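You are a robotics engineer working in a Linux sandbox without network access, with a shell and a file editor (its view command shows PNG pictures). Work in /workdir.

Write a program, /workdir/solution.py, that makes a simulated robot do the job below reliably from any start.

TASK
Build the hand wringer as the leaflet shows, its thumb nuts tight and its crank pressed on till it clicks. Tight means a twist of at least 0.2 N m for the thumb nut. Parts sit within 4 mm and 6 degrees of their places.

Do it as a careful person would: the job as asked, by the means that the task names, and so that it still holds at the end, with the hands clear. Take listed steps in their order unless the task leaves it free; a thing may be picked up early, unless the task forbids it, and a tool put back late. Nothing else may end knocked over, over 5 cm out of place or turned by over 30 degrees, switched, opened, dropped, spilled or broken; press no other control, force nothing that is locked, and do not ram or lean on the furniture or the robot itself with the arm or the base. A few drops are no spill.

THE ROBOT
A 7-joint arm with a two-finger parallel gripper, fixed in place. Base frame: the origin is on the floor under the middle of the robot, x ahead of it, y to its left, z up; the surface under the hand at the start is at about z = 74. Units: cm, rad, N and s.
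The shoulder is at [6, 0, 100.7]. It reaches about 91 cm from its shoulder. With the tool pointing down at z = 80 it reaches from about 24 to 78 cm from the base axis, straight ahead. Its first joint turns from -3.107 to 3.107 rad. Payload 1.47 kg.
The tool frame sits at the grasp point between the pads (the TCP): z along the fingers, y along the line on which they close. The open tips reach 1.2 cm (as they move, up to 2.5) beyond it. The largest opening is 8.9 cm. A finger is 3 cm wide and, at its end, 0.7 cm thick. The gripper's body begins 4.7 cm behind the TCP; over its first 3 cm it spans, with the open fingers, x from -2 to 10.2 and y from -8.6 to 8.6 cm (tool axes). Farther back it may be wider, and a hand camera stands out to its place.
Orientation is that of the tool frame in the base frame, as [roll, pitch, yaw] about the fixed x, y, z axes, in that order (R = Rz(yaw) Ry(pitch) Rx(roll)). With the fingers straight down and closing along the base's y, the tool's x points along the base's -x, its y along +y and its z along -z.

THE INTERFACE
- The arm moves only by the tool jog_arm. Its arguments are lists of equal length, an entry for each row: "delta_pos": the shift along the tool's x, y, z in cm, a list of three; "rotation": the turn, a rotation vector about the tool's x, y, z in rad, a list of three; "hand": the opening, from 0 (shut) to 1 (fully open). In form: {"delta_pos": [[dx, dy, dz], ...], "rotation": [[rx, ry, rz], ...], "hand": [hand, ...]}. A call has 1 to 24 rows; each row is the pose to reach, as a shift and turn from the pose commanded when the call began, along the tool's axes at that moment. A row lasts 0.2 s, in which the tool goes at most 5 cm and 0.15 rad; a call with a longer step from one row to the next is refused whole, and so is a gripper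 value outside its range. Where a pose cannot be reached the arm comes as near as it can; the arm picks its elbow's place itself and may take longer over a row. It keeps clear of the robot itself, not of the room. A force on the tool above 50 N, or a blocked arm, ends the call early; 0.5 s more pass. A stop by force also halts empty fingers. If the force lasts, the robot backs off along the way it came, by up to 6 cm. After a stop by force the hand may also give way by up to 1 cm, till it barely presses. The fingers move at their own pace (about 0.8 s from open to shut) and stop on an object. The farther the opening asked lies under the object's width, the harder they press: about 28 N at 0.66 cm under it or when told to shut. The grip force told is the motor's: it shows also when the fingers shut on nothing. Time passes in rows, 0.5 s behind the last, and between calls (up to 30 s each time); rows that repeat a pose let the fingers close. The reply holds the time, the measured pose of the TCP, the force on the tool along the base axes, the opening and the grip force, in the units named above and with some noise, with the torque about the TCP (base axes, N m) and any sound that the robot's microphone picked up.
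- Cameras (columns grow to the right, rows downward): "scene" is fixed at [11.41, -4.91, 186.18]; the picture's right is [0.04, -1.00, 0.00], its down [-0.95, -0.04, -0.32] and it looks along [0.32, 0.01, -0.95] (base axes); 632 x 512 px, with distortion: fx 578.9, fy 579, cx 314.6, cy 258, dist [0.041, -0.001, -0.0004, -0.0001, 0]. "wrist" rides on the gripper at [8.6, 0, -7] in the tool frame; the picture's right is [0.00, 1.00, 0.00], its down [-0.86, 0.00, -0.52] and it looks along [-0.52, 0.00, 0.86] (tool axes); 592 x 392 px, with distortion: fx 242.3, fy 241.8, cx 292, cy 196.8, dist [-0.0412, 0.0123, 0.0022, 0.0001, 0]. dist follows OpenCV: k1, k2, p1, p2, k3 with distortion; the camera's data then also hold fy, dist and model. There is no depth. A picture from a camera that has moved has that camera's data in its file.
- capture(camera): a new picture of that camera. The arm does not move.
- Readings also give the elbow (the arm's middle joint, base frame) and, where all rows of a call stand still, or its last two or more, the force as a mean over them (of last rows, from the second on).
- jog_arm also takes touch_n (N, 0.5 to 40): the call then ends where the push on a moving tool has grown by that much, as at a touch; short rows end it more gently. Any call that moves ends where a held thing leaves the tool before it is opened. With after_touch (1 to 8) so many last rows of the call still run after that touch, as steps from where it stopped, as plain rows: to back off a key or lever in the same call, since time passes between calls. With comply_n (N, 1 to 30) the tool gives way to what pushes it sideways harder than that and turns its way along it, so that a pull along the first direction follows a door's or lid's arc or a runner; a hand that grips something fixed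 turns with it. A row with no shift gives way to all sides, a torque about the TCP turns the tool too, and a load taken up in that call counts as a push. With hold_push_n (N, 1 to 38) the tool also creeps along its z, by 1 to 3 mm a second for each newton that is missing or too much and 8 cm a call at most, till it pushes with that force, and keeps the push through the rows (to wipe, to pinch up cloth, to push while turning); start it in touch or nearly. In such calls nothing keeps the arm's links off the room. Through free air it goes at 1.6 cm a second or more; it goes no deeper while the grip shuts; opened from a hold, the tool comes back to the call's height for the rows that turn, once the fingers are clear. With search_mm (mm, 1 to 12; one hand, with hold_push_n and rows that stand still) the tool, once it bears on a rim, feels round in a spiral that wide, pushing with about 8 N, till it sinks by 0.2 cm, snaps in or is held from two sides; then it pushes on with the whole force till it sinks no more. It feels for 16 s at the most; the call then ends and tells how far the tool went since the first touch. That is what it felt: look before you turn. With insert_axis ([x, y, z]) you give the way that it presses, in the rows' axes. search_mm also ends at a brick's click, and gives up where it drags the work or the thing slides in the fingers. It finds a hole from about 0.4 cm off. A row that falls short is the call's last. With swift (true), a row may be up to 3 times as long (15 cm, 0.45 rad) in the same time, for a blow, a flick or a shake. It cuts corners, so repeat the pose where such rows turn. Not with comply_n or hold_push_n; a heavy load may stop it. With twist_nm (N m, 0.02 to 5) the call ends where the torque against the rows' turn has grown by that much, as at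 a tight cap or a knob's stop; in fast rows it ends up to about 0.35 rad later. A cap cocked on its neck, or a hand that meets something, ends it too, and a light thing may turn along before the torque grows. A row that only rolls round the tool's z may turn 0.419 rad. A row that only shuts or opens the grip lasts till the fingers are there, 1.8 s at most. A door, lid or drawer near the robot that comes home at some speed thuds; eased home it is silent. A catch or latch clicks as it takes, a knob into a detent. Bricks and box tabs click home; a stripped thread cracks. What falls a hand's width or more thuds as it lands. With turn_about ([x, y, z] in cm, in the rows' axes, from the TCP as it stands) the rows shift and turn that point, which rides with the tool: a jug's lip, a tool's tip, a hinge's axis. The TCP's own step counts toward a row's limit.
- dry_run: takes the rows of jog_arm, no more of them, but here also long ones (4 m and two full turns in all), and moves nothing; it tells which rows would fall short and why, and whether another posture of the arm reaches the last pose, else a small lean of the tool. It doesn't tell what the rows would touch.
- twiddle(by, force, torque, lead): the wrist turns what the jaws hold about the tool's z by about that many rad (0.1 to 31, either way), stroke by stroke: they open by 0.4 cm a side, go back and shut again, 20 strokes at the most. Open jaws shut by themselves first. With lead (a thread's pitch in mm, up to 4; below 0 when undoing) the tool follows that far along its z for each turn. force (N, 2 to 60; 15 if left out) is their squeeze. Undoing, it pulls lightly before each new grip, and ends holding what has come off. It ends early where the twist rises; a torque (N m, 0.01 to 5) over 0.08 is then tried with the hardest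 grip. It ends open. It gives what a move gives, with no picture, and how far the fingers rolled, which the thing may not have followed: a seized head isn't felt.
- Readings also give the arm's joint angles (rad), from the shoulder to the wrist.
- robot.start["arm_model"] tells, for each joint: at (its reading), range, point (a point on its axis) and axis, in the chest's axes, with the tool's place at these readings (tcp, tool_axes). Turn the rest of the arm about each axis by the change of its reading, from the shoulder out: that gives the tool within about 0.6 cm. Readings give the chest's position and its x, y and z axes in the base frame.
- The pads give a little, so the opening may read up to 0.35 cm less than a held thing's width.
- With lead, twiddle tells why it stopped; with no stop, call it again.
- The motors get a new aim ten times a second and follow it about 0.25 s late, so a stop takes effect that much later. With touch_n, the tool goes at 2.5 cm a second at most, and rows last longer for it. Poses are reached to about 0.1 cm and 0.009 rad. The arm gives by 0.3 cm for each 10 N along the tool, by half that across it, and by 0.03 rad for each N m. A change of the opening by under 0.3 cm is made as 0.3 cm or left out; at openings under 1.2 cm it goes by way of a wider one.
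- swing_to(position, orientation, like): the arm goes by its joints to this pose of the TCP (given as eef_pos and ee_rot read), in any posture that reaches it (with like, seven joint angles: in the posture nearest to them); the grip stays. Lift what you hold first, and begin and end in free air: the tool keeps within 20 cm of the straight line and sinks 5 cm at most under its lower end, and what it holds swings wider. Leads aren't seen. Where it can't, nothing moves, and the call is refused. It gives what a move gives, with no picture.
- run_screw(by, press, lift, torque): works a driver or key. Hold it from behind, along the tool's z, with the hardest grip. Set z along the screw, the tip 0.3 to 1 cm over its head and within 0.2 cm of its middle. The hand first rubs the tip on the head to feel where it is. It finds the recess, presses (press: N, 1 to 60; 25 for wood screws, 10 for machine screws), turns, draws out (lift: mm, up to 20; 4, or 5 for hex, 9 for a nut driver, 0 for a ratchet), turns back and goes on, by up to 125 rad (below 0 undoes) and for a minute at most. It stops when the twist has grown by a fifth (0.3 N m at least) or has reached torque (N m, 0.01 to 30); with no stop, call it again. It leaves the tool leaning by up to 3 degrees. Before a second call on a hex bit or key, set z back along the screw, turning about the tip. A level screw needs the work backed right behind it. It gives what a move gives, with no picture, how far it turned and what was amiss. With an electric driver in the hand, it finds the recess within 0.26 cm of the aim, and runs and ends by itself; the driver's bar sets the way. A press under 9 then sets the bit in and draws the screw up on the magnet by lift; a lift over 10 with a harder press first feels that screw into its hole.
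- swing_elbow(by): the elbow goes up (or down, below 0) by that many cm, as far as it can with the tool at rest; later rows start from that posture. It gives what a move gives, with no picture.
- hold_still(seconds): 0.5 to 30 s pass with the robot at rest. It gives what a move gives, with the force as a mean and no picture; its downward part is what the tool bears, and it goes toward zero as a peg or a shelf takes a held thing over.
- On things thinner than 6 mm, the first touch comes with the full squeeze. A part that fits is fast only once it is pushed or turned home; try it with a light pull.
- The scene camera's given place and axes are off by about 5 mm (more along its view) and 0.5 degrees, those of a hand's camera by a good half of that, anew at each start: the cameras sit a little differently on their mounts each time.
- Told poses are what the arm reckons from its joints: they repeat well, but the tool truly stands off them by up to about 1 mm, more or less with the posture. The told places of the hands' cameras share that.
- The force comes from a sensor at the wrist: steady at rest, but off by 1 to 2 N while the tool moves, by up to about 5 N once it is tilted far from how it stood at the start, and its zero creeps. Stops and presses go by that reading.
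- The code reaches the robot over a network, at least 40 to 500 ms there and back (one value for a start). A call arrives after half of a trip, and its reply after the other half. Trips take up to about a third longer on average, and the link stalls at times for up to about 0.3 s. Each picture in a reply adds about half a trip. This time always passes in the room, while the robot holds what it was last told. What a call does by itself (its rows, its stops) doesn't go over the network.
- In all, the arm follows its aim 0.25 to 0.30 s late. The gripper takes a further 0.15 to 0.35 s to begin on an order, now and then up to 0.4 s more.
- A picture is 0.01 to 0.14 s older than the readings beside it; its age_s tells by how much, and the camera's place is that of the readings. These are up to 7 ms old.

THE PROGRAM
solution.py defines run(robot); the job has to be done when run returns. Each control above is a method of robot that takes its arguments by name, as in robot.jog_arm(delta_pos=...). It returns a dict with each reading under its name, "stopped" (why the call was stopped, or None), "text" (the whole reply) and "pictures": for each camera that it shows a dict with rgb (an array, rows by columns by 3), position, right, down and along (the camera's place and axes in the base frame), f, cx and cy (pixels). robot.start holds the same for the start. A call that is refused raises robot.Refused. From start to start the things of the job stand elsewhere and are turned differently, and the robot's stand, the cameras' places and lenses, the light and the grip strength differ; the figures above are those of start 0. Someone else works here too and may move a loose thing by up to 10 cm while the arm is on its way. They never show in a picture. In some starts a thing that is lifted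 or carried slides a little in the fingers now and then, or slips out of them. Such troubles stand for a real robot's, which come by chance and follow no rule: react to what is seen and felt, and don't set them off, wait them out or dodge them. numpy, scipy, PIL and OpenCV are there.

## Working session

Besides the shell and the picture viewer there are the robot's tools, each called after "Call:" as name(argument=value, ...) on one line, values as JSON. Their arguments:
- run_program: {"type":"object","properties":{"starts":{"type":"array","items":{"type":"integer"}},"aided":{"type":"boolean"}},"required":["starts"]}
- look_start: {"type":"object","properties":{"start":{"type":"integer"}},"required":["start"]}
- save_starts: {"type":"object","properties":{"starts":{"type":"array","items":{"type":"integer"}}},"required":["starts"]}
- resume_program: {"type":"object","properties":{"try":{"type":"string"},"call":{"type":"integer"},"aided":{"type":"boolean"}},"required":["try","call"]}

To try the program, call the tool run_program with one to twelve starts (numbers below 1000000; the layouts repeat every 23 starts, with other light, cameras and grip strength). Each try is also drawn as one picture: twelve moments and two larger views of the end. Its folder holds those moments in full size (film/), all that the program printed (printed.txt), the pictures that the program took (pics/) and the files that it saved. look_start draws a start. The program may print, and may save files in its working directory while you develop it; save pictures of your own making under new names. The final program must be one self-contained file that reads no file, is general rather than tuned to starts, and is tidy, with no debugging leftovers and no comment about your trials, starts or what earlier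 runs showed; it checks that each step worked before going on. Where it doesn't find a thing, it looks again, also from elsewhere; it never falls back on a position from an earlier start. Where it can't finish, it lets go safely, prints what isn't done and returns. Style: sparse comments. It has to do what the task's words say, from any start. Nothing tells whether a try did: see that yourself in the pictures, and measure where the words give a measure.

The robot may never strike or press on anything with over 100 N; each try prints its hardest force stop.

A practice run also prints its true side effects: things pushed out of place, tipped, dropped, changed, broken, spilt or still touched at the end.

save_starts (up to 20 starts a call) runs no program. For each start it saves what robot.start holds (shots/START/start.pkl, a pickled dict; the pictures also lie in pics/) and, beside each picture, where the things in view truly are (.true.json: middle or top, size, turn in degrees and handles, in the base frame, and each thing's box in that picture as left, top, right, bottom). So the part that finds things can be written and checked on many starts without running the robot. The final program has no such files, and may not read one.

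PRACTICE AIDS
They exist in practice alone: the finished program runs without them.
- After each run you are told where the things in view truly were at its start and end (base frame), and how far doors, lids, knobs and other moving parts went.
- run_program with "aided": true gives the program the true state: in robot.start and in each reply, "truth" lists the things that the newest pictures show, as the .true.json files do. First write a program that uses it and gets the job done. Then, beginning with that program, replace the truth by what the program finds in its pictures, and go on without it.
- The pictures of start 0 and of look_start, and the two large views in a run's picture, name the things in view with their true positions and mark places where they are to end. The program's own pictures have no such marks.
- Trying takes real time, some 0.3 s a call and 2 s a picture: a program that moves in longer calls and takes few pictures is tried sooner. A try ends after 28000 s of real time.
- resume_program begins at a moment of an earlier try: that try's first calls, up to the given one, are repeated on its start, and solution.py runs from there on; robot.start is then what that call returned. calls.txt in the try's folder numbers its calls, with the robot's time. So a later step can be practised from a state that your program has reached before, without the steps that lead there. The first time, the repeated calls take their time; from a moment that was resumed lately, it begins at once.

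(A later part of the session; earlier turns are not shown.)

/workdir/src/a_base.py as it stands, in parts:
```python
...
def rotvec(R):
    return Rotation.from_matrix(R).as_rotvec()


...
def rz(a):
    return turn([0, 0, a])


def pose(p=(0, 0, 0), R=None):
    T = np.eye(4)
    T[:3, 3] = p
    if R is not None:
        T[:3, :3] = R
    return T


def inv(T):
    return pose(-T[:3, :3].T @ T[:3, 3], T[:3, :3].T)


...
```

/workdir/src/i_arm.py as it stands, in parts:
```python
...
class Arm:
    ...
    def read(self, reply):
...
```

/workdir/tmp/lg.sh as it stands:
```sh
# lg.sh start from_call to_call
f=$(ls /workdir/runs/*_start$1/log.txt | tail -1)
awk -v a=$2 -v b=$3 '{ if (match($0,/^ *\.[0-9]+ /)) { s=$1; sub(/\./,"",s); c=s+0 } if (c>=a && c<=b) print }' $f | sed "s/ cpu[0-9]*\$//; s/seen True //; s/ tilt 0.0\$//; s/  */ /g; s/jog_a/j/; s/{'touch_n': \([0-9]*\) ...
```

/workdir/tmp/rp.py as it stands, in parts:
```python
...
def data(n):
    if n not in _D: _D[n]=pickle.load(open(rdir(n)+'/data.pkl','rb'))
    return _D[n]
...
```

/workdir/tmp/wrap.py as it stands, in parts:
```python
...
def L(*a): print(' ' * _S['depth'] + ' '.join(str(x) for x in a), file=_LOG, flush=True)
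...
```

```bash
cd /workdir && bash tmp/lg.sh 288 143 262 150 | grep "plan\|TOUCH\|lower\|check_load\|memor\|STEP" | head -48; echo; bash tmp/lg.sh 267 383 470 150 | grep -v "swing\|^ *snap" | grep -A26 plan | cut -c1-130 | head -60
```

```text
 plan 1.1+0.8 w2.2/3.6/3.6 l30/30 p[ 0. -2.6 2.5] drop 0.0
 memorise d[0.02 0.01 0.01] a[-0.04 -0.11 -0.05] terr [0.01 0.19 0.03]
 check_load True s0.96 d[0.01 0. 0.01] a[0.02 0.16 0.07] terr [-0.04 0.11 -0.01]
 .166 j 12 [ 0.65 -0. 1.13] T9 t364 [34.74 35.66 81.29] F [-0.8 0.1 0.6] [0.03 -0.11 0.01] w 2.24 row 9: TOUCH; the commanded pose now lies on the row
 lower False left [0.01 0.02 0.46]
 check_load True s0.95 d[-0. 0. 0.] a[0.01 0.03 0.02] terr [-0.09 0.12 0.02]
 .172 j 12 [ 0.65 -0. 1.13] T9 t382 [34.72 35.64 81.23] F [-1.5 0.3 0.9] [-0.03 -0.11 0.01] w 2.24 row 9: TOUCH; the commanded pose now lies on the ro
 lower False left [-0.02 0.03 0.4 ]
 check_load True s0.92 d[-0.01 0. 0. ] a[ 0.02 -0. -0.01] terr [-0.1 0.12 -0.01]
 .178 j 12 [ 0.65 -0. 1.13] T9 t399 [34.66 35.54 81.24] F [-0.8 1.0 0.6] [-0.01 -0.03 -0.03] w 2.24 row 10: TOUCH; the commanded pose now lies on the 
 lower False left [-0. 0.04 0.41]
 check_load True s0.89 d[-0. 0. 0.01] a[ 0.04 0.14 -0.02] terr [-0.1 0.08 0.05]
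 .183 j 11 [ 0.55 -0. 0.95] T9 t409 [34.83 35.63 95.67] F [-0.9 0.2 0.0] [-0.08 -0.04 0.02] w 2.24 row 11: TOUCH; the commanded pose now lies on the r
 lower False left [-0. -0.04 14.82]
 check_load True s0.89 d[-0. 0. 0.] a[ 0.04 -0. -0. ] terr [-0.09 0.12 0.01]
 .188 j 11 [ 0.55 -0. 0.95] T9 t416 [34.81 35.59 95.64] F [-1.5 2.6 0.4] [0.04 -0.06 -0.01] w 2.24 row 10: TOUCH; the commanded pose now lies on the r
 .190 j 8 [ 0.37 -0. 0.65] T9 t419 [34.8 35.61 95.52] F [-0.7 0.4 -1.8] [-0.07 -0.1 0.0] w 2.24 row 8: TOUCH; the commanded pose now lies on the rows 
 lower False left [-0.06 0.11 14.68]
 check_load True s0.90 d[-0. 0. 0.] a[ 0.03 -0. -0.01] terr [-0.09 0.16 0.02]
 .197 j 12 [ 0.65 -0. 1.13] T9 t435 [34.7 35.71 81.27] F [-0.4 -0.8 -0.2] [-0.16 0.02 0.01] w 2.24 row 10: TOUCH; the commanded pose now lies on the r
 lower False left [-0.01 0.05 0.45]
 check_load True s0.82 d[-0.01 0. 0.01] a[ 0.01 -0.03 0.01] terr [-0.06 0.06 0.01]
 .206 j 8 [ 0.55 -0. 0.95] T4 t453 [53.69 25.21 79.68] F [-0.5 0.1 1.0] [0.02 -0.06 0.06] w 2.24 row 8: TOUCH; the commanded pose now lies on the rows
 plan 0.9+0.8 w2.2/3.6/3.6 l30/30 p[ 0. -2.6 2.5] drop 0.0
 memorise d[0.01 0.02 0.01] a[ 0. 0.09 -0.18] terr [-0.02 0.07 0.01]
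 check_load True s0.94 d[-0.01 0. 0.02] a[ 0.07 0.12 -0.04] terr [-0.03 0.07 -0.05]
 .231 j 12 [ 0.65 -0. 1.12] T9 t507 [28.83 40.78 81.24] F [-1.5 0.9 -0.5] [-0.04 -0.08 0.01] w 2.24 row 9: TOUCH; the commanded pose now lies on the r
 lower False left [0. 0. 0.52]
 check_load True s0.91 d[-0. -0. 0.01] a[ 0.05 0.05 -0.08] terr [-0.04 0.05 -0.04]
 .237 j 12 [ 0.65 -0. 1.12] T9 t524 [28.78 40.86 81.08] F [-0.5 -0.1 -1.6] [0.08 0.01 0.03] w 2.24 row 10: TOUCH; the commanded pose now lies on the r
 lower False left [-0.01 0.04 0.34]
 check_load True s0.92 d[-0. 0. 0.03] a[ 0.06 0.33 -0.01] terr [-0.07 0.11 0.02]
 .243 j 12 [ 0.66 -0.01 1.12] T9 t543 [28.71 40.81 80.85] F [-0.8 -0.1 0.8] [-0.01 -0.02 0.04] w 2.24 row 12: TOUCH; the commanded pose now lies on th
 lower True left [0.05 0.07 0.1 ]
STEP drive roller [0. 0. 7.1] call 246
 plan 1.1+0.1 w4.0/5.4/5.4 l-12/-12 p[-1.7 0. -0.7] drop 0.0
 memorise d[ 0.01 0.01 -0.02] a[-0.01 -0.07 0.03] terr [ 0.03 0.11 -0.06] tilt 90.0
 check_load True s0.81 d[-0. -0. -0.03] a[-0. -0.22 0.02] terr [-0.09 0.06 -0.02] tilt 90.0

 plan 0.7+0.1 w1.4/2.8/2.8 l-21/-21 p[0. 0. 1.9] drop 0.0
 > pick
 .390 j 3 [0. 0. 0.] t792 [16.46 70.71 90.59] F [-0.77 -1.04 -0.25] [0.14 -0.05 -0.12] w 2.76 
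 confirm True s0.75 d[0.02 0.02 0.02] a[-0.21 -0.04 0.01] terr [-0.19 -0.03 0.03]
 .393 j 5 [-1.54 -0.01 4.1 ] T5 t798 [9.41 75.76 79.75] F [-0.7 -1.0 -0.1] [0.15 -0.12 0.02] w 2.76 
 .394 j 4 [-0.21 -0. 0.56] T5 t800 [9.39 75.78 79.24] F [-0.5 -0.9 -0.2] [0.14 -0.1 0.01] w 2.76 
 .395 j 3 [0. 0. 0.] t802 [9.39 75.77 79.24] F [-0.46 -0.91 -0.08] [0.02 -0.01 0.09] w 1.4 
 memorise d[ 0.01 -0. -0.05] a[0.14 0.08 0.01] terr [-0.22 -0.01 0.11]
 .397 j 4 [ 1.78 0.02 -4.67] t803 [9.43 75.7 84.17] F [-0.6 -0.9 -3.0] [0.13 -0.1 0.01] w 1.4 
 > mount
 .398 j 7 [ 3.26 2.07 -14.8 ] t806 [9.21 72.71 99.09] F [-0.4 -0.8 -3.5] [0.11 -0.06 0.03] w 1.4 
 .400 j 1 [-0.55 -0. 1.43] t809 [40.04 44.55 97.61] F [-0.7 -1.1 -3.0] [0.16 -0.11 0.01] w 1.4 
 .401 j 1 [-0.55 -0. 1.43] T12 t810 [40.03 44.49 96.12] F [-0.6 -0.9 -2.8] [0.12 -0.09 0.01] w 1.4 
 check_load True s0.84 d[ 0.01 -0.01 -0.05] a[-0. -0.22 -0.03] terr [-0.16 0.04 0.14]
 track_bed False seen False s0.00 d[ 0.01 -0.01 -0.03] a[ 0. -0. 0.01]
 > find_bed ()
 .403 j 2 [ 0.6 4. -1.56] T12 t813 [43.06 41.9 97.86] F [-0.7 -0.8 -3.1] [0.12 -0.11 0.01] w 1.4 
 .404 j 4 [ 1.19 8.01 -3.11] t815 [49.12 36.77 101.13] F [-0.7 -0.9 -2.9] [0.14 -0.11 0.0] w 1.4 
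 track_bed True s0.62 d[-0.01 0.06 0. ] a[0. 0. 0.11]
 find_bed []
 .406 j 4 [-1.18 -8.03 3.15] t816 [43.02 41.99 97.81] F [-0.8 -1.0 -3.0] [0.13 -0.13 0.01] w 1.4 
 .407 j 2 [-0.59 -4.01 1.58] T12 t819 [40.05 44.65 96.11] F [-0.6 -1.0 -2.9] [0.15 -0.08 0.01] w 1.4 
 check_load True s0.84 d[ 0. -0. -0.] a[-0.03 -0.02 -0.02] terr [-0.14 -0.01 0.13]
 track_bed False seen False s0.00 d[ 0.04 -0.03 -0.08] a[-0. -0. -0.01]
 > to [40.01 44.58 93.41]
 .409 j 4 [-0.23 -0. 0.56] T9 t821 [40.06 44.62 95.51] F [-0.6 -1.1 -2.7] [0.16 -0.1 0.01] w 1.4 
 .410 j 11 [-0.4 -0. 1.03] T9 t824 [40.08 44.58 94.36] F [-0.7 -1.2 -2.9] [0.15 -0.12 0.04] w 1.4 
```

```bash
cd /workdir && cat src/f_fit.py
```

```text
def in_front(view, thing, others):
    """Those of the others that may hide some of the thing."""
    ray = thing.middle - view.eye
    found = []
    for other in others:
        d = other.middle - view.eye
        f = np.clip(d @ ray / (ray @ ray), 0, 1)
        if other is not thing and np.linalg.norm(d - f * ray) < other.kind.radius + thing.kind.radius:
            found.append(other)
    return found


def match(view, thing, others, reach):
    """Pairs the thing's visible edge points with edges in the picture."""
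    points, tangents = thing.kind.edges(apply(inv(thing.T), view.eye))
    X, tangents = apply(thing.T, points), tangents @ thing.T[:3, :3].T
    Q = apply(inv(view.T), X)
    keep = np.flatnonzero(view.inside(view.pixels(Q)) & (Q[:, 2] > 2))
    for other in [thing] + in_front(view, thing, others):
        if len(keep):
            keep = keep[other.entry(X[keep], view.eye - X[keep], -0.06 if other is thing else 0.0) > 1]
    if len(keep) < 6:
        return None
    X, Q = X[keep], Q[keep]
    uv = view.pixels(Q)
    normal = unit(view.project(X + 0.05 * tangents[keep]) - uv)[:, ::-1] * [1, -1]
    strengths, offsets = view.crossings(uv, normal, reach)
    best = np.arange(len(uv)), (strengths / (strengths + 25) * np.exp(-(offsets / reach) ** 2)).argmax(1)
    offset, strength = offsets[best], strengths[best]
    slope = np.c_[normal, -(normal * Q[:, :2]).sum(1) / Q[:, 2]] * (view.K[0, 0] / Q[:, 2:])
    weight = 4 * (strength / (strength + 25)) ** 2 / (1 + (offset / (0.35 * reach)) ** 2) ** 2
    world_slope = slope @ view.T[:3, :3].T
    return Match(np.c_[world_slope, np.cross(X - thing.middle, world_slope)], -np.c_[slope, np.cross(Q, slope)],
                 offset, strength, weight, strengths, uv + offset[:, None] * normal)


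Match = collections.namedtuple("Match", "by_thing by_camera offset strength weight profile pixel")


def lattice(*spans):
    """All small motions [shift, turn] on a grid; each span is (direction, half its range, steps)."""
    steps = np.meshgrid(*(np.linspace(-half, half, n) for _, half, n in spans))
    return np.stack(steps, -1).reshape(-1, len(spans)) @ np.array([d for d, _, _ in spans])


def votes(profile, shifts, blur):
    """For each column of pixel shifts, how much edge the points then lie on."""
    support = ndimage.gaussian_filter1d(profile ** 2 / (profile ** 2 + 400), 2 * blur, axis=1, mode="constant")
    support[:, [0, -1]] = 0
    n = support.shape[1]
    return np.take_along_axis(support, (2 * shifts + n / 2).astype(np.int32).clip(0, n - 1), 1).sum(0)


def leap(thing, views, others, motions, reach, blur=1.0):
    """Moves the thing by that one of the motions which puts most of its edges on edges."""
    tally = np.zeros(len(motions))
    for view in views:
        m = match(view, thing, others, reach)
        if m:
            tally += votes(m.profile, m.by_thing.astype(np.float32) @ motions.T.astype(np.float32), blur)
    if tally.any():
        nudge(thing, motions[tally.argmax()])


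def firmness(shift, tilt, height=None, spin=None):
    """How firmly a pose is kept, from the spreads that it may have."""
    return np.diag(1 / np.array([shift, shift, height or shift, tilt, tilt, spin or tilt]) ** 2)


def slackness(tool, sideways, deeper, tilt):
    """How firmly a held part keeps its pose: it can only slide and turn between the pads."""
    axes = np.kron(np.eye(2), tool[:3, :3])
    return axes @ np.diag(1 / np.array([sideways, 0.02, deeper, 0.005, tilt, 0.005]) ** 2) @ axes.T


def anchor(thing, home, firm):
    """Normal equations that draw a thing towards the pose `home`."""
    error = np.r_[apply(home, thing.kind.middle) - thing.middle, rotvec(home[:3, :3] @ thing.T[:3, :3].T)]
    A = firm.copy()
    if thing.kind.axis is not None:
        A[3:, 3:] += 1e7 * np.outer(thing.T[:3, thing.kind.axis], thing.T[:3, thing.kind.axis])
    return A, firm @ error


def nudge(thing, x):
    middle, R = thing.middle + x[:3], turn(x[3:]) @ thing.T[:3, :3]
    thing.T = pose(middle - R @ thing.kind.middle, R)


def refine(thing, views, others, firm, reaches=(4, 3, 2, 1.5, 1.5)):
    home = thing.T
    for reach in reaches:
        A, b = anchor(thing, home, firm)
        for view in views:
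            m = match(view, thing, others, reach)
            if m:
                A += m.by_thing.T @ (m.by_thing * m.weight[:, None])
                b += m.by_thing.T @ (m.weight * m.offset)
        nudge(thing, np.linalg.solve(A, b))


def likeness(view, thing, others):
    """The thing's kind, with the edges that this picture shows on it in place of the drawn ones."""
    uv = view.grid(3)
    uv = uv[np.isfinite(thing.entry(view.eye, view.rays(uv), 0.2))]
    soft = cv2.GaussianBlur(view.rgb, (0, 0), 0.8)
    gx, gy = (cv2.Scharr(soft, cv2.CV_32F, *d) for d in ((1, 0), (0, 1)))
    xx, yy, xy = (view.at(cv2.GaussianBlur(g.sum(2), (0, 0), 2.0), uv) for g in (gx * gx, gy * gy, gx * gy))
    angle, straight = 0.5 * np.arctan2(2 * xy, xx - yy), np.hypot(2 * xy, xx - yy) > 0.7 * (xx + yy)
    normal = np.c_[np.cos(angle), np.sin(angle)]
    strengths, offsets = view.crossings(uv, normal, 1.5)
    best = np.arange(len(uv)), strengths.argmax(1)
    uv = uv + offsets[best][:, None] * normal
    rays = view.rays(uv)
    depth = thing.entry(view.eye, rays, 0.1)
    keep = np.isfinite(depth) & straight & (strengths[best] > 12)
    for other in in_front(view, thing, others):
        keep &= other.entry(view.eye, rays, 0.25) > depth - 0.6
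    kind = copy.copy(thing.kind)
    kind.points = apply(inv(thing.T), view.eye + rays[keep] * depth[keep, None])
    kind.tangents = unit(view.rays(uv + normal[:, ::-1] * [1, -1]) - rays)[keep] @ thing.T[:3, :3]
    kind.cones = []
    return kind


def edges_met(view, thing):
    """In how many small cells of the picture the thing's edges lie on edges."""
    m = match(view, thing, [], 1.5)
    cells = np.zeros((view.width // 3 + 1, view.height // 3 + 1))
    if m:
        np.maximum.at(cells, tuple((m.pixel // 3).astype(int).T), hits(m))
    return cells.sum()


def place_camera(hand_view):
    """A first guess at the camera's place on the hand, from the fingers' outline."""
    for half, reach in ((0.9, 28), (0.2, 7)):
        m = match(hand_view, Thing(FINGERS, hand_view.tool), [], reach)
        motions = lattice(*((d, half, 21) for d in np.eye(6)[:3]))
        step = motions[votes(m.profile * 0.3, m.by_camera @ motions.T, 0.7 + half).argmax()]
        hand_view.mount[:] = hand_view.mount @ pose(step[:3])


def calibrate(hand_view, things, views, others, reaches):
    """Fits the camera's place on the hand to the fingers' outline, together with the poses of level things."""
    mount, homes, fingers = hand_view.mount, [t.T for t in things], Thing(FINGERS, hand_view.tool)
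    for reach in reaches:
        A, b = np.zeros((6 + 6 * len(things),) * 2), np.zeros(6 + 6 * len(things))
        A[:6, :6] = firmness(0.5, 0.004)
        b[:6] = -A[:6, :6] @ np.r_[mount[:3, 3], rotvec(mount[:3, :3])]
        m = match(hand_view, fingers, [], reach)
        A[:6, :6] += m.by_camera.T @ (m.by_camera * m.weight[:, None])
        b[:6] += m.by_camera.T @ (m.weight * m.offset)
        for i, (thing, home) in enumerate(zip(things, homes)):
            own = np.arange(6) + 6 + 6 * i
            both = np.r_[:6, own]
            A[np.ix_(own, own)], b[own] = anchor(thing, home, firmness(1.0, 1e-4, spin=0.1))
            for view in views:
                m = match(view, thing, others, reach)
                if m:
                    J = np.c_[m.by_camera, m.by_thing]
                    A[np.ix_(both, both)] += 0.2 * J.T @ (J * m.weight[:, None])
                    b[both] += 0.2 * J.T @ (m.weight * m.offset)
        x = np.linalg.solve(A, b).reshape(-1, 6)
        mount[:] = mount @ pose(x[0, :3], turn(x[0, 3:]))
        for thing, step in zip(things, x[1:]):
            nudge(thing, step)


def overlap(view, thing, others):
    """Pixel sums: the thing's colour inside its outline, the outline's area, and its colour in a rim around."""
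    Q = apply(inv(view.T) @ thing.T, thing.kind.hull)
    uv = view.pixels(Q[Q[:, 2] > 1])
    if len(uv) == 0:
        return np.zeros(4)
    lo, hi = uv.min(0) - 8, uv.max(0) + 8
    step = max(1.0, math.sqrt(np.prod(np.minimum(hi - lo, 500)) / 1200))
    uv = view.grid(step, lo, hi)
    if len(uv) == 0:
        return np.zeros(4)
    rays = view.rays(uv)
    near, inner = thing.entry(view.eye, rays, 0.4), thing.entry(view.eye, rays)
    depth, body = np.where(np.isfinite(inner), inner, near), np.isfinite(inner)
    rim = np.isfinite(near) & ~body
    for other in in_front(view, thing, others):
        hit = other.entry(view.eye, rays, 0.05)
        body &= hit > depth - 0.2
        rim &= (hit > depth - 0.2) if set(other.kind.colours).isdisjoint(thing.kind.colours) else np.isinf(hit)
    colour = tint(view.at(view.colours, uv), thing.kind)
    return step ** 2 * np.array([colour[body].sum(), body.sum(), colour[rim].sum(), rim.sum()])


def hits(m):
    """How well each of a match's points lies on an edge, from 0 to 1."""
    return m.strength ** 2 / (m.strength ** 2 + 100) * np.exp(-(m.offset / 0.9) ** 2)


def judge(thing, views, others):
    """Scores how well edges and colours bear the thing out; False if too little of it is in view."""
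    met, count, sums = 0.0, 0, np.zeros(4)
    for view in views:
        m = match(view, thing, others, 1.5)
        if m:
            met += hits(m).sum()
            count += len(m.offset)
            sums += overlap(view, thing, others)
    if count < 0.25 * len(thing.kind.points):
        return False
    inside, around = sums[0] / (sums[1] + 1), sums[2] / (sums[3] + 1)
    colour = math.sqrt(inside) * (1 if thing.kind.colours == ["pale"] else 1 - 0.7 * around)
    thing.score, thing.evidence = met / count * colour, (met - 0.2 * count) * thing.kind.step * colour
    return True
```

```bash
cd /workdir && bash tmp/lg.sh 267 409 520 135 | grep "plan\|T9\|lower\|check_\|memor\|STEP\|track_bed" | head -50; echo;  bash tmp/lg.sh 288 530 660 135 | grep "plan\|TOUCH\|lower\|check_\|memor\|STEP" | head -40
```

```text
 .409 j 4 [-0.23 -0. 0.56] T9 t821 [40.06 44.62 95.51] F [-0.6 -1.1 -2.7] [0.16 -0.1 0.01] w 1.4 
 .410 j 11 [-0.4 -0. 1.03] T9 t824 [40.08 44.58 94.36] F [-0.7 -1.2 -2.9] [0.15 -0.12 0.04] w 1.4 
 .411 j 12 [-0.45 -0. 1.17] T9 t826 [40.07 44.58 94.21] F [-0.7 -1.3 -2.4] [0.18 -0.13 0.02] w 1.4 row 9: TOUCH; the commanded pose now
 lower False left [ 0.06 -0. 0.8 ]
 check_load True s0.83 d[-0.01 0. -0. ] a[-0.11 -0.28 -0.07] terr [-0.08 -0.07 0.14]
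 track_bed False seen False s0.00 d[ 0.04 -0.03 -0.08] a[-0. -0. -0.]
 track_bed True s0.67 d[ 0. 0.03 -0. ] a[ 0. -0. 0.1]
 check_load True s0.82 d[ 0. 0. -0.] a[-0.01 -0.01 0. ] terr [-0.09 -0.06 0.14]
 track_bed False seen False s0.00 d[ 0.05 -0.05 -0.08] a[-0. -0. -0.01]
 .420 j 4 [-0.23 -0. 0.56] T9 t838 [40.09 44.64 95.42] F [-0.5 -1.1 -2.6] [0.15 -0.08 0.02] w 1.4 
 .421 j 11 [-0.4 0. 1.02] T9 t841 [40.06 44.6 94.31] F [-0.4 -1.3 -2.7] [0.15 -0.08 0.04] w 1.4 
 .422 j 12 [-0.46 0. 1.16] T9 t843 [40.08 44.58 94.21] F [-0.4 -1.2 -2.0] [0.17 -0.1 0.01] w 1.4 row 8: TOUCH; the commanded pose now l
 lower False left [ 0.07 -0.02 0.81]
 check_load True s0.83 d[-0. -0. 0.] a[ 0.03 -0.05 0.02] terr [-0.11 0.02 0.17]
 track_bed False seen False s0.00 d[ 0.05 -0.05 -0.08] a[-0. -0. -0.02]
 track_bed True s0.67 d[ 0.01 0. -0. ] a[-0. -0. 0.07]
 check_load True s0.79 d[-0.21 0.01 0.42] a[-0.13 -1.22 0.23] terr [-0.16 -0.04 0.31] tilt 1.0
 track_bed False seen False s0.00 d[ 0.03 -0.03 -0.08] a[-0. -0. -0.02]
 check_load True s0.80 d[-0.01 0. 0.05] a[-0.02 0.11 0.04] terr [-0.15 -0.02 0.21]
 track_bed False seen False s0.00 d[ 0.04 -0.04 -0.08] a[-0. -0. -0.03]
 .433 j 3 [-0.34 -0. 0.45] T9 t857 [39.92 44.46 95.95] F [-0.4 -1.2 -2.7] [0.14 -0.06 0.02] w 1.4 
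 .434 j 11 [-0.42 0. 1.02] T9 t860 [39.98 44.48 94.8] F [-0.1 -1.2 -2.7] [0.15 -0.05 0.01] w 1.4 
 .435 j 12 [-0.48 0. 1.15] T9 t862 [39.96 44.44 94.77] F [-0.3 -1.7 -1.6] [0.12 -0.15 0.04] w 1.4 row 7: TOUCH; the commanded pose now 
 lower False left [ 0.04 -0.04 0.86]
 check_load True s0.85 d[-0.03 0.01 0.03] a[-0.31 -0.35 -0.05] terr [-0.17 -0.06 0.23]
 track_bed False seen False s0.00 d[ 0.04 -0.03 -0.08] a[-0. -0. -0.03]
 track_bed True s0.69 d[ 0.01 0.01 -0. ] a[-0. 0. 0.01]
 check_load True s0.84 d[ 0.01 0.01 -0.01] a[-0.06 -0.17 -0.02] terr [-0.18 -0.01 0.19]
 track_bed False seen False s0.00 d[ 0.04 -0.03 -0.08] a[-0. -0. -0.05]
 .445 j 4 [-0.15 0. 0.61] T9 t874 [40.17 44.69 96.0] F [-0.4 -1.4 -2.3] [0.17 -0.05 0.02] w 1.4 
 .446 j 11 [-0.43 0.01 1.01] T9 t877 [40.15 44.68 95.99] F [-0.5 -1.3 -1.6] [0.17 -0.1 0.03] w 1.4 row 8: TOUCH; the commanded pose now
 lower False left [0.07 0.03 2.07]
 check_load True s0.82 d[-0.01 -0. -0.04] a[ 0.01 -0.42 -0.1 ] terr [-0.19 -0.02 0.28]
 track_bed False seen False s0.00 d[ 0.03 -0.02 -0.08] a[-0. 0. -0.05]
 track_bed True s0.68 d[ 0.01 0. -0. ] a[-0. -0. 0.03]
 check_load True s0.82 d[-0. -0. 0.03] a[ 0.05 -0.02 -0. ] terr [-0.2 -0.05 0.26]
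 track_bed False seen False s0.00 d[ 0.03 -0.03 -0.08] a[-0. -0. -0.02]
 .456 j 3 [-0.25 0.12 0.52] T9 t890 [40.18 44.52 95.97] F [0.3 -0.9 -0.7] [0.08 -0.11 0.01] w 1.4 
 .457 j 11 [-0.44 0.01 1.01] T9 t892 [40.14 44.47 95.88] F [-0.8 -1.4 -2.9] [0.07 0.0 0.01] w 1.4 row 7: TOUCH; the commanded pose now 
 lower False left [ 0.04 -0.01 1.97]
 check_load True s0.83 d[-0.02 0. 0.01] a[-0.03 -0.96 0.02] terr [-0.12 0.01 0.24] tilt 1.0
 track_bed False seen False s0.00 d[ 0.04 -0.03 -0.08] a[-0. -0. -0.05]
 track_bed True s0.63 d[-0.01 0.03 0.02] a[-0. -0. 0.01]
 check_load True s0.84 d[-0.02 -0. 0.05] a[0.08 0.18 0.05] terr [-0.18 -0.01 0.18]
 track_bed False seen False s0.00 d[ 0.03 -0.02 -0.03] a[-0. -0. -0.04]
 .467 j 3 [-0.23 -0.12 0.5 ] T9 t904 [39.92 44.7 96.11] F [-0.1 -1.0 -2.8] [0.13 -0.03 0.03] w 1.4 
 .468 j 11 [-0.45 0.01 1. ] T9 t906 [39.96 44.68 95.98] F [0.0 -0.7 -1.6] [0.09 -0.04 0.03] w 1.4 row 8: TOUCH; the commanded pose now 
 .470 j 2 [-0.06 0. 0.13] T9 t908 [40.06 44.7 96.04] F [0.0 -0.9 -3.0] [0.12 -0.01 0.03] w 1.4 
 .471 j 11 [-0.45 0.01 1. ] T9 t910 [40.01 44.7 96.0] F [-0.2 -1.3 -1.8] [0.15 0.0 0.03] w 1.4 row 7: TOUCH; the commanded pose now lie
 lower False left [0.13 0.07 2.01]

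 plan 1.2+0.3 w1.4/2.8/2.8 l-30/-30 p[0. 0. 2.2] drop 0.0
 memorise d[-0.02 0. -0.07] a[ 0.02 -0.23 -0.06] terr [-0.14 0.02 0.11]
 check_load True s0.80 d[ 0.02 -0. -0.07] a[-0.12 -0.2 -0.05] terr [-0.09 0.02 0.21] tilt 1.0
 check_load True s0.80 d[-0.03 -0.01 0.07] a[0.01 0.26 0.04] terr [-0.03 0.08 0.18] tilt 1.0
 .557 j 12 [-0.63 0.01 1.08] T9 t1177 [38.57 45.99 94.21] F [0.2 0.7 -2.0] [-0.15 0.0 -0.03] w 1.39 row 9: TOUCH; the commanded pose no
 lower False left [-0.01 0.03 0.72]
 check_load True s0.77 d[ 0.01 0.01 -0.05] a[-0.45 -0.66 -0.11] terr [-0.09 0.07 0.26]
 check_load True s0.76 d[-0. -0. 0.04] a[-0.03 -0.04 0.05] terr [-0.06 0.09 0.18] tilt 1.0
 .569 j 12 [-0.64 0.02 1.07] T9 t1196 [38.6 45.89 93.8] F [-0.5 0.5 -1.1] [-0.11 -0.07 -0.09] w 1.39 row 12: TOUCH; the commanded pose 
 lower False left [ 0.03 -0.03 0.34]
 check_load True s0.78 d[ 0. 0.01 -0.02] a[-0.26 -0.45 -0.1 ] terr [-0.1 0.06 0.19]
 check_load True s0.77 d[-0.02 -0. 0.05] a[0.02 0.18 0.03] terr [-0.07 0.12 0.15]
 .580 j 12 [-0.65 0.03 1.07] T9 t1215 [38.56 45.82 93.81] F [-0.6 0.7 -1.3] [-0.13 -0.06 -0.08] w 1.39 row 12: TOUCH; the commanded pos
 lower False left [0.07 0.02 0.33]
 check_load True s0.78 d[ 0.01 0.01 -0.04] a[-0.12 -0.35 -0.04] terr [-0.04 0.05 0.2 ]
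 check_load True s0.78 d[-0.02 -0. 0.04] a[0.05 0.14 0.04] terr [-0.11 0.13 0.15]
 .591 j 11 [-0.57 0.03 0.94] T9 t1230 [38.77 46.02 95.49] F [-0.1 1.0 -1.1] [-0.13 -0.04 -0.03] w 1.39 row 7: TOUCH; the commanded pose
 .594 j 11 [-0.57 0.03 0.94] T9 t1235 [38.87 46.12 95.45] F [-0.5 0.9 -1.5] [-0.14 -0.03 -0.09] w 1.39 row 7: TOUCH; the commanded pose
 .597 j 11 [-0.57 0.03 0.94] T9 t1239 [38.98 46.17 95.48] F [-0.7 0.6 -0.6] [-0.05 -0.12 -0.04] w 1.39 row 7: TOUCH; the commanded pose
 lower False left [0.31 0.21 2.04]
 check_load True s0.79 d[ 0.03 0.01 -0.07] a[-0.14 -0.68 -0.06] terr [-0.09 0.09 0.22]
 check_load True s0.77 d[ 0. -0. -0.01] a[-0. -0.05 0.01] terr [-0.13 0.1 0.21]
 .608 j 11 [-0.59 0.03 0.93] T9 t1254 [38.7 45.71 95.26] F [-0.8 0.9 -1.6] [-0.08 -0.09 -0.1] w 1.39 row 6: TOUCH; the commanded pose n
 .612 j 12 [-0.67 0.03 1.06] T9 t1261 [38.7 45.79 94.28] F [-1.3 1.3 -1.8] [-0.08 -0.07 0.01] w 1.39 row 7: TOUCH; the commanded pose n
 lower False left [ 0.04 -0. 0.93]
 check_load True s0.77 d[-0.1 -0.01 0.16] a[0.31 0.01 0.04] terr [-0.03 0.12 0.06] tilt 1.0
 check_load True s0.78 d[ 0.02 -0. -0.04] a[ 0.04 -0.2 0.04] terr [-0.05 0.07 0.04] tilt 1.0
 .624 j 12 [-0.67 0.03 1.05] T9 t1280 [38.55 45.93 94.17] F [-0.2 0.9 -2.3] [-0.15 0.0 -0.07] w 1.39 row 8: TOUCH; the commanded pose n
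 lower False left [0.05 0. 0.75]
 check_load True s0.92 d[ 0.02 0.02 -0.05] a[ 0.24 -0.47 0.08] terr [-0.09 0.01 0.09]
 plan 1.5+1.2 w1.4/2.8/2.8 l30/30 p[0. 0. 2.2] drop 0.0
 memorise d[0.07 0.02 0.08] a[-0.07 -0.08 -0.07] terr [-0.08 0.03 0.01]
 check_load True s0.80 d[ 0.01 0.01 -0.01] a[-0.15 0.07 0.06] terr [-0.08 0.05 0.12] tilt 1.0
```

```bash
cd /workdir && for f in $(ls runs/02[0-5]*/log.txt runs/01[89]*/log.txt); do awk -v f=$(basename $(dirname $f)) '/^STEP/{b=($2=="bridge")} b && /plan /{p=$4; s=s" | "p} b && /TOUCH/ && /touch_n.: 9/{match($0,/row [0-9]+/); r=substr($0,RSTART+4,RLENGTH-4)} b && /check_load/{match($0,/terr.*/); te=substr($0,RSTART+4); sub(/cpu.*/,"",te); gsub(/ +/," ",te)} b && /lower /{x=$0; sub(/.*left/,"",x); sub(/cpu.*/,"",x); gsub(/ +/," ",x); n=split(x,a," "); s=s" r"r":"a[n]; r=""; last=te} END{if(s) print f, s, last}' $f; done | cut -c1-200; bash tmp/lg.sh 267 500 560 150 | grep -A16 "> to" | head -30
```

```text
018_start233  | l-0/-0 r:]  [-0.09 -0.07 -0.03] tilt 0.0 
018_start240  | l0/0 r:0.38] r:0.11]  [ 0.1 -0.06 0.14] tilt 1.0 
021_start254  | l30/30 r9:0.68] r12:0.15]  [0.11 0.04 0.19] tilt 0.0 
021_start255  | l0/0 r10:0.46] r10:] r10:1.66] r12:0.19]  [ 0.16 -0.01 -0.05] tilt 1.0 
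021_start257  | l30/30 r9:1.73] r:0.05]  [-0.04 0.04 -0.01] tilt 0.0 
021_start258  | l-0/-0 r:0.08]  [0.03 0.01 0.1 ] tilt 0.0 
021_start259  | l-0/-0 r:0.11]  [-0.02 -0.01 0.23] tilt 0.0 
021_start260  |  |  |  |  |  |  |  |  |  |  |  |  |  |  |  |  
021_start261  | l-0/-0 r:]  [ 0.02 -0.02 0.13] tilt 0.0 
021_start262  | l0/0 r:]  [-0.06 0.03 0.04] tilt 0.0 
021_start268  | l-0/0 r12:0.14]  [0.01 0.06 0.13] tilt 1.0 
025_start267  | l-21/-21 r9:] r8:0.81] r7:0.86] r8:2.07] r7:1.97] r7:2.01] | l21/21 r12:0.12]  [-0.1 0.09 0.02] tilt 1.0 
025_start288  | l-30/-30 r9:0.72] r12:0.34] r12:0.33] r7:2.04] r7:0.93] r8:0.75] | l30/30 r12:0.23]  [-0.04 0.07 0.03] tilt 1.0 
 > to [41.2 45.78 93.56]
 .518 j 3 [0.21 0.01 0.56] T9 t983 [41.18 45.82 95.64] F [0.1 -1.3 -2.8] [0.22 0.0 -0.07] w 1.4 
 .519 j 11 [ 0.39 -0.01 1.03] T9 t986 [41.21 45.86 94.47] F [0.0 -1.4 -2.9] [0.23 -0.01 -0.06] w 1.4 
 .520 j 12 [ 0.45 -0.01 1.17] T9 t990 [41.21 45.78 93.68] F [0.1 -1.2 -1.8] [0.21 -0.02 -0.08] w 1.4 row 12: TOUCH; the commanded pose now lies on the
 lower True left [ 0.01 -0. 0.12]
 .521 j 3 [0. 0. 0.] t991 [41.21 45.78 93.67] F [0.04 -1.27 -0.41] [0.2 0.01 -0.07] w 2.76 
 .522 j 3 [-2.14 0.04 -5.6 ] t993 [41.22 45.82 99.69] F [0.2 -1.3 -0.1] [0.2 0.03 -0.08] w 2.76 
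 snap #138
 track_bed True s0.77 d[-0.11 0.1 0.01] a[ 0. 0. -0.05]
 .524 j 8 [-2.85 -0.72 -6.98] t996 [40.56 46.15 107.16] F [0.2 -1.0 -0.2] [0.18 0.01 0.0] w 2.76 
 snap #139
 .526 swing t998 [41.51 45.37 107.28] F [0.1 -1.1 -0.2] [0.19 -0.01 0.01] w 2.76 
 snap #140
 track_bed True s0.70 d[-0.02 0. 0.1 ] a[ 0. 0. -0.02]
 check_seat True s0.67 d[ 0.01 -0.05 0.03] a[-1.12 -1.58 0.16] terr [-0.18 0.18 -0.04]
step done
STEP thumb nut [-11.5 -3. 16.2] call 527
--
 > to [45.65 55.86 93.22]
 .546 j 3 [-0.03 0.06 0.55] T5 t1033 [45.74 55.85 94.48] F [0.14 -1.12 -0.83] [0.2 -0.01 -0.01] w 2.68 
 .547 j 17 [ 0.01 -0.01 1. ] T3 t1036 [45.75 55.87 94.01] F [0.9 -1.5 -0.2] [0.15 -0.01 -0.03] w 2.68 row 10: TOUCH; the commanded pose now lies on th
 .548 j 15 [-0.01 0.07 0.03] t1040 [45.81 55.89 93.99] F [2.2 1.7 -1.2] [0.26 -0.14 0.02] w 2.68 
 .549 j 5 [ 0. -0. 0.2] T3 t1041 [45.81 55.89 93.99] F [1.4 1.0 1.8] [0.26 -0.16 -0.01] w 2.68 
 start_thread True left [0.16 0.03 0.77]
 .550 j 3 [0. 0. 0.] t1043 [45.67 55.76 93.75] F [0.66 -0.41 0.44] [0.19 0.04 0.01] w 4.12 
 .551 j 13 [-0.05 0.03 0. ] t1046 [45.65 55.84 93.72] F [-0.4 -0.5 -0.7] [0.1 -0.06 0.0] w 4.12 
 .552 twidd {by: 31 torque: 0.3 lead: 1.25} t1112 [45.82 55.86 93.64] F [0.02 -1.02 -0.21] [0.19 0.0 0.0] w 4.08 (fingers rolled 17.977) (strokes 7)
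 .553 j 2 [ 0. -0. 0.22] T5 t1113 [45.84 55.9 93.39] F [0.1 -1.1 -0.2] [0.18 0.01 0.0] w 4.08 
 .554 twidd {by: 31 torque: 0.3 lead: 1.25} t1176 [45.77 55.88 93.15] F [-0.21 -1.37 -0.38] [0.22 -0.03 0.0] w 4.08 (fingers rolled 15.708) (strokes 6
 .555 j 2 [ 0. -0. -0.07] T5 t1177 [45.79 55.88 93.29] F [-0.4 -1.3 -0.3] [0.22 -0.07 0.0] w 4.08 
```

```bash
cd /workdir && export OMP_NUM_THREADS=1 OPENBLAS_NUM_THREADS=1 && python3 - <<'E' 2>&1 | tail -40
exec(open('/workdir/tmp/rp.py').read())
for n in (267,288,254,255,257,258,259,261,268):
    out=[]
    for s in data(n)['snaps']:
        h=[t for t in s['things'] if t[4] and t[0]=='bridge']
        if h and s['by']=='line_up':
            bed=[t for t in s['things'] if t[0]=='bed'][0][1]; L=inv(bed)@h[0][1]
            if L[0,0]<0: L=L@pose(R=rz(math.pi))
            tr={x['name']:x for x in s['truth']}
            b,r=tr.get('wringer bed'),tr.get('wringer bridge')
            d=(np.array(r['centre'])-b['centre'])@bed[:3,:3] if b and r else None
            out.append('%d %s %s true%s'%(s['call'],L[:2,3].round(2),np.degrees(rotvec(L[:3,:3])).round(1),d[:2].round(2) if d is not None else ''))
    print(n,' | '.join(out[:9]))
print(data(267)['snaps'][20]['truth'][0])
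E
```

```text
267 402 [ 0.06 -0.  ] [-0.1 -0.2  0. ] true[ 0.1  -0.08] | 408 [-0.02 -0.04] [-0.  -0.4 -0. ] true[-0.05 -0.21] | 413 [-0.03  0.04] [-0.2  0.   0. ] true[-0.05 -0.21] | 419 [0.   0.04] [-0.  -0.3 -0.1] true[-0.05 -0.21] | 424 [0.03 0.04] [-0.  -0.2 -0.1] true[ 0.02 -0.15] | 430 [ 0.   -0.03] [-0.1 -0.4 -0.1] true[-0.05 -0.21] | 432 [ 0.03 -0.03] [-0.  -0.3  0.1] true[-0.05 -0.21] | 438 [-0.1  -0.01] [-0.1  0.  -0. ] true[-0.19 -0.2 ] | 444 [-0.02  0.01] [-0.1 -0.2 -0. ] true[-0.12 -0.14]
288 548 [-0.03  0.  ] [-0.2 -0.   0.1] true[-0.08 -0.02] | 554 [-0.07 -0.06] [-0.1 -0.2  0. ] true[-0.09 -0.16] | 560 [ 0.01 -0.04] [-0.   0.2  0. ] true[-0.01 -0.1 ] | 566 [ 0.02 -0.02] [ 0.1 -0.3 -0.2] true[-0.01 -0.1 ] | 571 [-0.03  0.03] [ 0.3 -0.  -0.2] true[-0.08 -0.02] | 577 [-0.07  0.01] [ 0.2 -0.2 -0.3] true[-0.08 -0.02] | 583 [-0.15  0.01] [ 0.4 -0.1 -0.3] true[-0.15 -0.09] | 589 [-0.05 -0.  ] [ 0.2 -0.1 -0.3] true[-0.08 -0.02] | 600 [-0.14  0.07] [ 0.3 -0.  -0.3] true[-0.14  0.05]
254 366 [0.03 0.06] [ 0.  -0.   0.1] true[0.14 0.04] | 383 [0.04 0.03] [-0. -0.  0.] true[0.15 0.09] | 388 [0.05 0.02] [-0.1  0.2  0. ] true[0.15 0.09] | 405 [0.03 0.01] [-0.   0.1  0.2] true[0.1  0.03]
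255 403 [0.2  0.02] [-0.1  0.   0.1] true[0.21 0.03] | 408 [ 0.18 -0.03] [ 0.2  0.  -0. ] true[ 0.19 -0.11] | 413 [ 0.18 -0.02] [-0.1 -0.1 -0.1] true[ 0.13 -0.03] | 418 [0.1 0. ] [-0.2  0.2  0. ] true[ 0.13 -0.03]
257 429 [ 0.   -0.01] [ 0.1  0.1 -0. ] true[0.03 0.12] | 446 [-0.03 -0.1 ] [-0.1 -0.  -0. ] true[-0.13 -0.01] | 450 [-0.01 -0.06] [ 0.  -0.2 -0. ] true[-0.13 -0.01] | 467 [-0.    0.06] [ 0.   0.  -0.1] true[0.44 0.11] | 469 [-0.01 -0.03] [ 0.1 -0.2 -0.1] true[-0.06  0.06]
258 367 [-0.01 -0.  ] [ 0.   0.2 -0.2] true[-0.06 -0.1 ]
259 356 [-0.05  0.01] [-0.1  0.1 -0.1] true[0.02 0.  ]
261 368 [-0.04 -0.02] [ 0.1 -0.1 -0.1] true[0.04 0.02]
268 350 [0.04 0.05] [-0.2  0.   0.1] true[0.09 0.16]
{'name': 'wringer bed', 'centre': [40.8, 45.1, 82.5], 'size': [29.0, 13.0, 17.1], 'yaw': -130.0, 'tilt': 0, 'foot_top_z': [74.0, 91.1]}
```

```bash
cd /workdir && bash tmp/lg.sh 288 420 445 170 | grep -v "swing\|^ *snap" | head -24; bash tmp/lg.sh 288 872 960 150 | grep -v "swing\|^ *snap" | tail -42
```

```text
 .421 j 3 [0. 0. 0.] t916 [44.68 57.69 96.2] F [-0.71 0.75 0.28] [-0.11 -0.12 -0.03] w 8.88 
 look at spring [66.04 30.08 76.08] yaw -0.0 tilt 0.0 s0.63 terr [-0.06 0.18 -0.02]
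 look spring [66.08 30.06 76.05] yaw 0.0 tilt 0.0 s0.56 terr [-0.02 0.16 -0.05]
 plan 0.9+0.8 w1.5/2.9/2.9 l0/0 p[-0.3 0.4 0.7] drop 0.0
 > pick
 .426 j 3 [0. 0. 0.] t929 [65.33 30.24 88.08] F [-0.93 0.63 0.27] [-0.09 -0.15 -0.01] w 2.9 
 .427 j 7 [-0.03 -0.35 4.92] t931 [65.77 30.54 83.14] F [-0.8 0.8 0.4] [-0.12 -0.13 -0.01] w 2.9 
 confirm True s0.59 d[-0.01 -0.01 -0.01] a[0.01 0.09 0. ] terr [-0.03 0.15 -0.06]
 .429 j 5 [0.01 0.01 4.41] T5 t934 [65.79 30.48 78.66] F [-0.8 0.8 0.2] [-0.11 -0.12 0.02] w 2.9 
 .430 j 4 [ 0. -0. 0.6] T5 t935 [65.83 30.47 78.09] F [-1.3 1.0 0.5] [-0.16 -0.2 0.01] w 2.9 
 .431 j 3 [0. 0. 0.] t937 [65.84 30.48 78.1] F [-0.82 0.82 0.45] [-0.13 -0.13 0.0] w 0.0 
 .432 j 3 [0. 0. 0.] t939 [65.84 30.47 78.1] F [-0.84 0.82 0.45] [-0.15 -0.09 0.0] w 2.87 
 .433 j 4 [-0.01 0.01 -5. ] t941 [65.82 30.47 83.11] F [-0.8 0.6 0.2] [-0.1 -0.11 0.0] w 2.87 
 !! pick Trouble the spring was not gripped
 .434 j 3 [0. 0. 0.] t943 [65.83 30.46 83.1] F [-0.8 0.62 0.32] [-0.11 -0.13 0.0] w 8.84 
 look at spring [57.9 22.96 76.07] yaw 0.0 tilt 0.0 s0.60 terr [-0. 0.06 -0.03]
 look spring [57.89 22.92 76.09] yaw 0.0 tilt 0.0 s0.57 terr [-0.01 0.02 -0.01]
 plan 0.7+0.9 w1.5/2.9/2.9 l0/0 p[-0.5 -0.1 0.7] drop 0.0
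 > pick
 .439 j 3 [0. 0. 0.] t957 [57.22 23.2 87.99] F [-0.89 0.72 0.45] [-0.15 -0.14 -0.02] w 2.9 
 .440 j 5 [-0.15 0.29 4.85] t959 [57.4 22.79 83.21] F [-0.4 0.8 0.6] [-0.12 -0.08 0.0] w 2.87 
 confirm True s0.59 d[0. 0. 0.01] a[0.15 0.01 0. ] terr [-0.01 0.03 0.01]
 .442 j 5 [0. 0.01 4.39] T5 t962 [57.39 22.75 78.78] F [-0.5 0.7 0.5] [-0.09 -0.09 0.01] w 2.87 
 .443 j 4 [-0. 0. 0.6] T5 t964 [57.4 22.77 78.16] F [-0.5 0.5 0.5] [-0.08 -0.09 0.0] w 2.87 
 track_bed False seen False s0.00 d[ 0.01 0.05 -0.01] a[ 0. -0. -0.03]
 > find_bed ()
 .912 j 4 [-0.05 -4.98 -6.98] T12 t2409 [28.01 30.45 89.34] F [0.5 1.2 -0.5] [-0.14 0.04 0.08] w 6.8 
 .913 j 3 [-0.04 -3.73 -5.23] t2410 [27.98 30.43 95.85] F [0.9 1.0 -0.5] [-0.13 0.08 0.09] w 6.8 
 .915 j 2 [0.02 1.76 2.47] t2414 [20.77 36.88 92.66] F [0.4 1.0 -0.5] [-0.12 0.02 0.07] w 6.8 
 track_bed False seen False s0.00 d[0. 0. 0.] a[0. 0. 0.]
 .917 j 2 [-0.02 -1.74 -2.44] t2415 [20.76 36.91 95.75] F [0.6 1.0 -0.4] [-0.13 0.04 0.08] w 6.8 
 find_bed []
 .927 j 4 [0.02 5.22 7.33] t2431 [28.43 30.15 89.75] F [0.6 1.0 -0.4] [-0.14 0.04 0.1] w 6.8 
 .928 j 4 [0.02 5.22 7.33] T12 t2435 [28.42 30.13 80.77] F [0.9 0.8 -0.3] [-0.1 0.08 0.08] w 6.8 
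 check_load True s0.75 d[-0. 0. -0.] a[ 0.07 0.12 -0.01] 
 track_bed False seen False s0.00 d[-0.05 0.02 0.01] a[ 0. 0. -0.09]
 > to [30.04 32.08 80.8 ]
 .930 j 3 [ 0.71 -0. -0. ] t2437 [28.9 30.67 80.79] F [0.93 1.13 -0.52] [-0.13 0.08 0.1] w 6.8 
 .931 j 4 [ 0.2 0. -0. ] t2439 [29.05 30.82 80.77] F [0.69 0.9 -0.53] [-0.09 0.04 0.04] w 6.8 
 .932 j 4 [ 0.2 0. -0. ] t2440 [29.17 30.97 80.74] F [0.66 0.96 -0.4] [-0.14 0.08 0.11] w 6.8 
 .933 j 4 [ 0.2 0. -0. ] t2442 [29.33 31.11 80.82] F [0.54 1.0 -0.45] [-0.13 0.04 0.08] w 6.8 
 .934 j 4 [ 0.2 0. -0. ] t2443 [29.43 31.28 80.77] F [0.3 0.65 -0.42] [-0.13 0.04 0.09] w 6.8 
 .935 j 4 [ 0.2 0. -0. ] t2445 [29.47 31.32 80.77] F [-2.26 -2.2 1.58] [-0.05 0.03 0.19] w 6.8 
 .936 j 4 [ 0.2 0. -0. ] t2446 [29.57 31.48 80.83] F [-2.44 -2.08 2.12] [0.03 0.03 0.19] w 6.8 
 .937 j 4 [ 0.2 0. -0. ] t2448 [29.81 31.78 80.85] F [-0.38 1.69 0.51] [-0.06 0.07 0.07] w 6.8 
 .938 j 4 [ 0.2 0. -0. ] t2450 [29.95 31.93 80.84] F [-1.8 0.69 1.27] [-0.05 0.05 0.14] w 6.8 
 .939 j 4 [ 0.2 0. -0. ] t2451 [30.08 32.07 80.83] F [-1.77 1.02 0.89] [-0.05 0.05 0.13] w 6.8 
 .940 j 4 [ 0.2 0. -0. ] t2453 [30.17 32.18 80.84] F [-2.69 -0.39 3.47] [0.02 0.09 0.2] w 6.8 
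 .941 j 4 [ 0.2 0. -0. ] t2454 [30.29 32.3 80.85] F [-2.04 0.44 1.44] [-0.06 0.1 0.13] w 6.8 
 .942 j 4 [ 0.2 0. -0. ] t2456 [30.36 32.42 80.89] F [-3.8 -1.21 3.4] [-0.15 0.2 0.0] w 6.8 snap 
 .943 j 1 [-0.17 -0.04 -0.09] t2457 [30.35 32.42 80.9] F [-1.2 2.9 0.4] [-0.17 0.11 -0.05] w 6.8 
 press_on True left [0.31 0.34 0.1 ]
 .944 j 3 [0. 0. 0.] t2459 [30.38 32.33 80.91] F [0.07 1.41 0.14] [-0.12 0.05 0.06] w 8.15 
 .945 j 3 [-0.07 -0.03 -6. ] t2460 [33.02 30.06 85.75] F [0.4 0.8 0.0] [-0.09 0.04 0.07] w 8.15 
 > hang
 .946 j 3 [0. 0. 0.] t2462 [33.04 30.06 85.76] F [0.5 1.01 0.09] [-0.13 0.05 0.09] w 7.29 
 .947 j 5 [-0.12 -7.02 -9.73] t2464 [33.02 30.02 97.74] F [0.7 0.9 0.1] [-0.1 0.06 0.08] w 7.29 
 .949 j 5 [ 0. 0.01 11.36] t2470 [26.25 31.75 86.48] F [0.0 0.7 0.5] [-0.09 -0.01 -0.02] w 7.29 
 .950 j 17 [0. 0. 8.] T4 t2475 [26.2 31.73 78.46] F [0.6 0.9 0.3] [-0.13 0.08 -0.02] w 7.23 
 .951 j 3 [0. 0. 0.] t2478 [26.19 31.72 78.47] F [0.26 1.02 0.25] [-0.18 0.04 -0.06] w 2.15 
 .952 j 3 [0. 0. 0.] t2480 [26.34 31.65 78.47] F [0.06 1.21 0.31] [-0.12 0.11 -0.02] w 3.53 
 .953 j 9 [-0. -0. -8.] t2482 [26.36 31.59 86.48] F [0.6 1.0 0.0] [-0.16 0.07 -0.02] w 3.53 
step done
.954 j 3 [0. 0. 0.] t2483 [26.36 31.58 86.49] F [0.37 0.87 0.25] [-0.14 0.03 -0.02] w 3.53 
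.955 j 6 [ -0. -0.01 -16.64] t2486 [26.24 31.62 103.16] F [0.4 1.0 0.1] [-0.15 0.05 -0.01] w 3.53 
END real 4514 cpu 241
```

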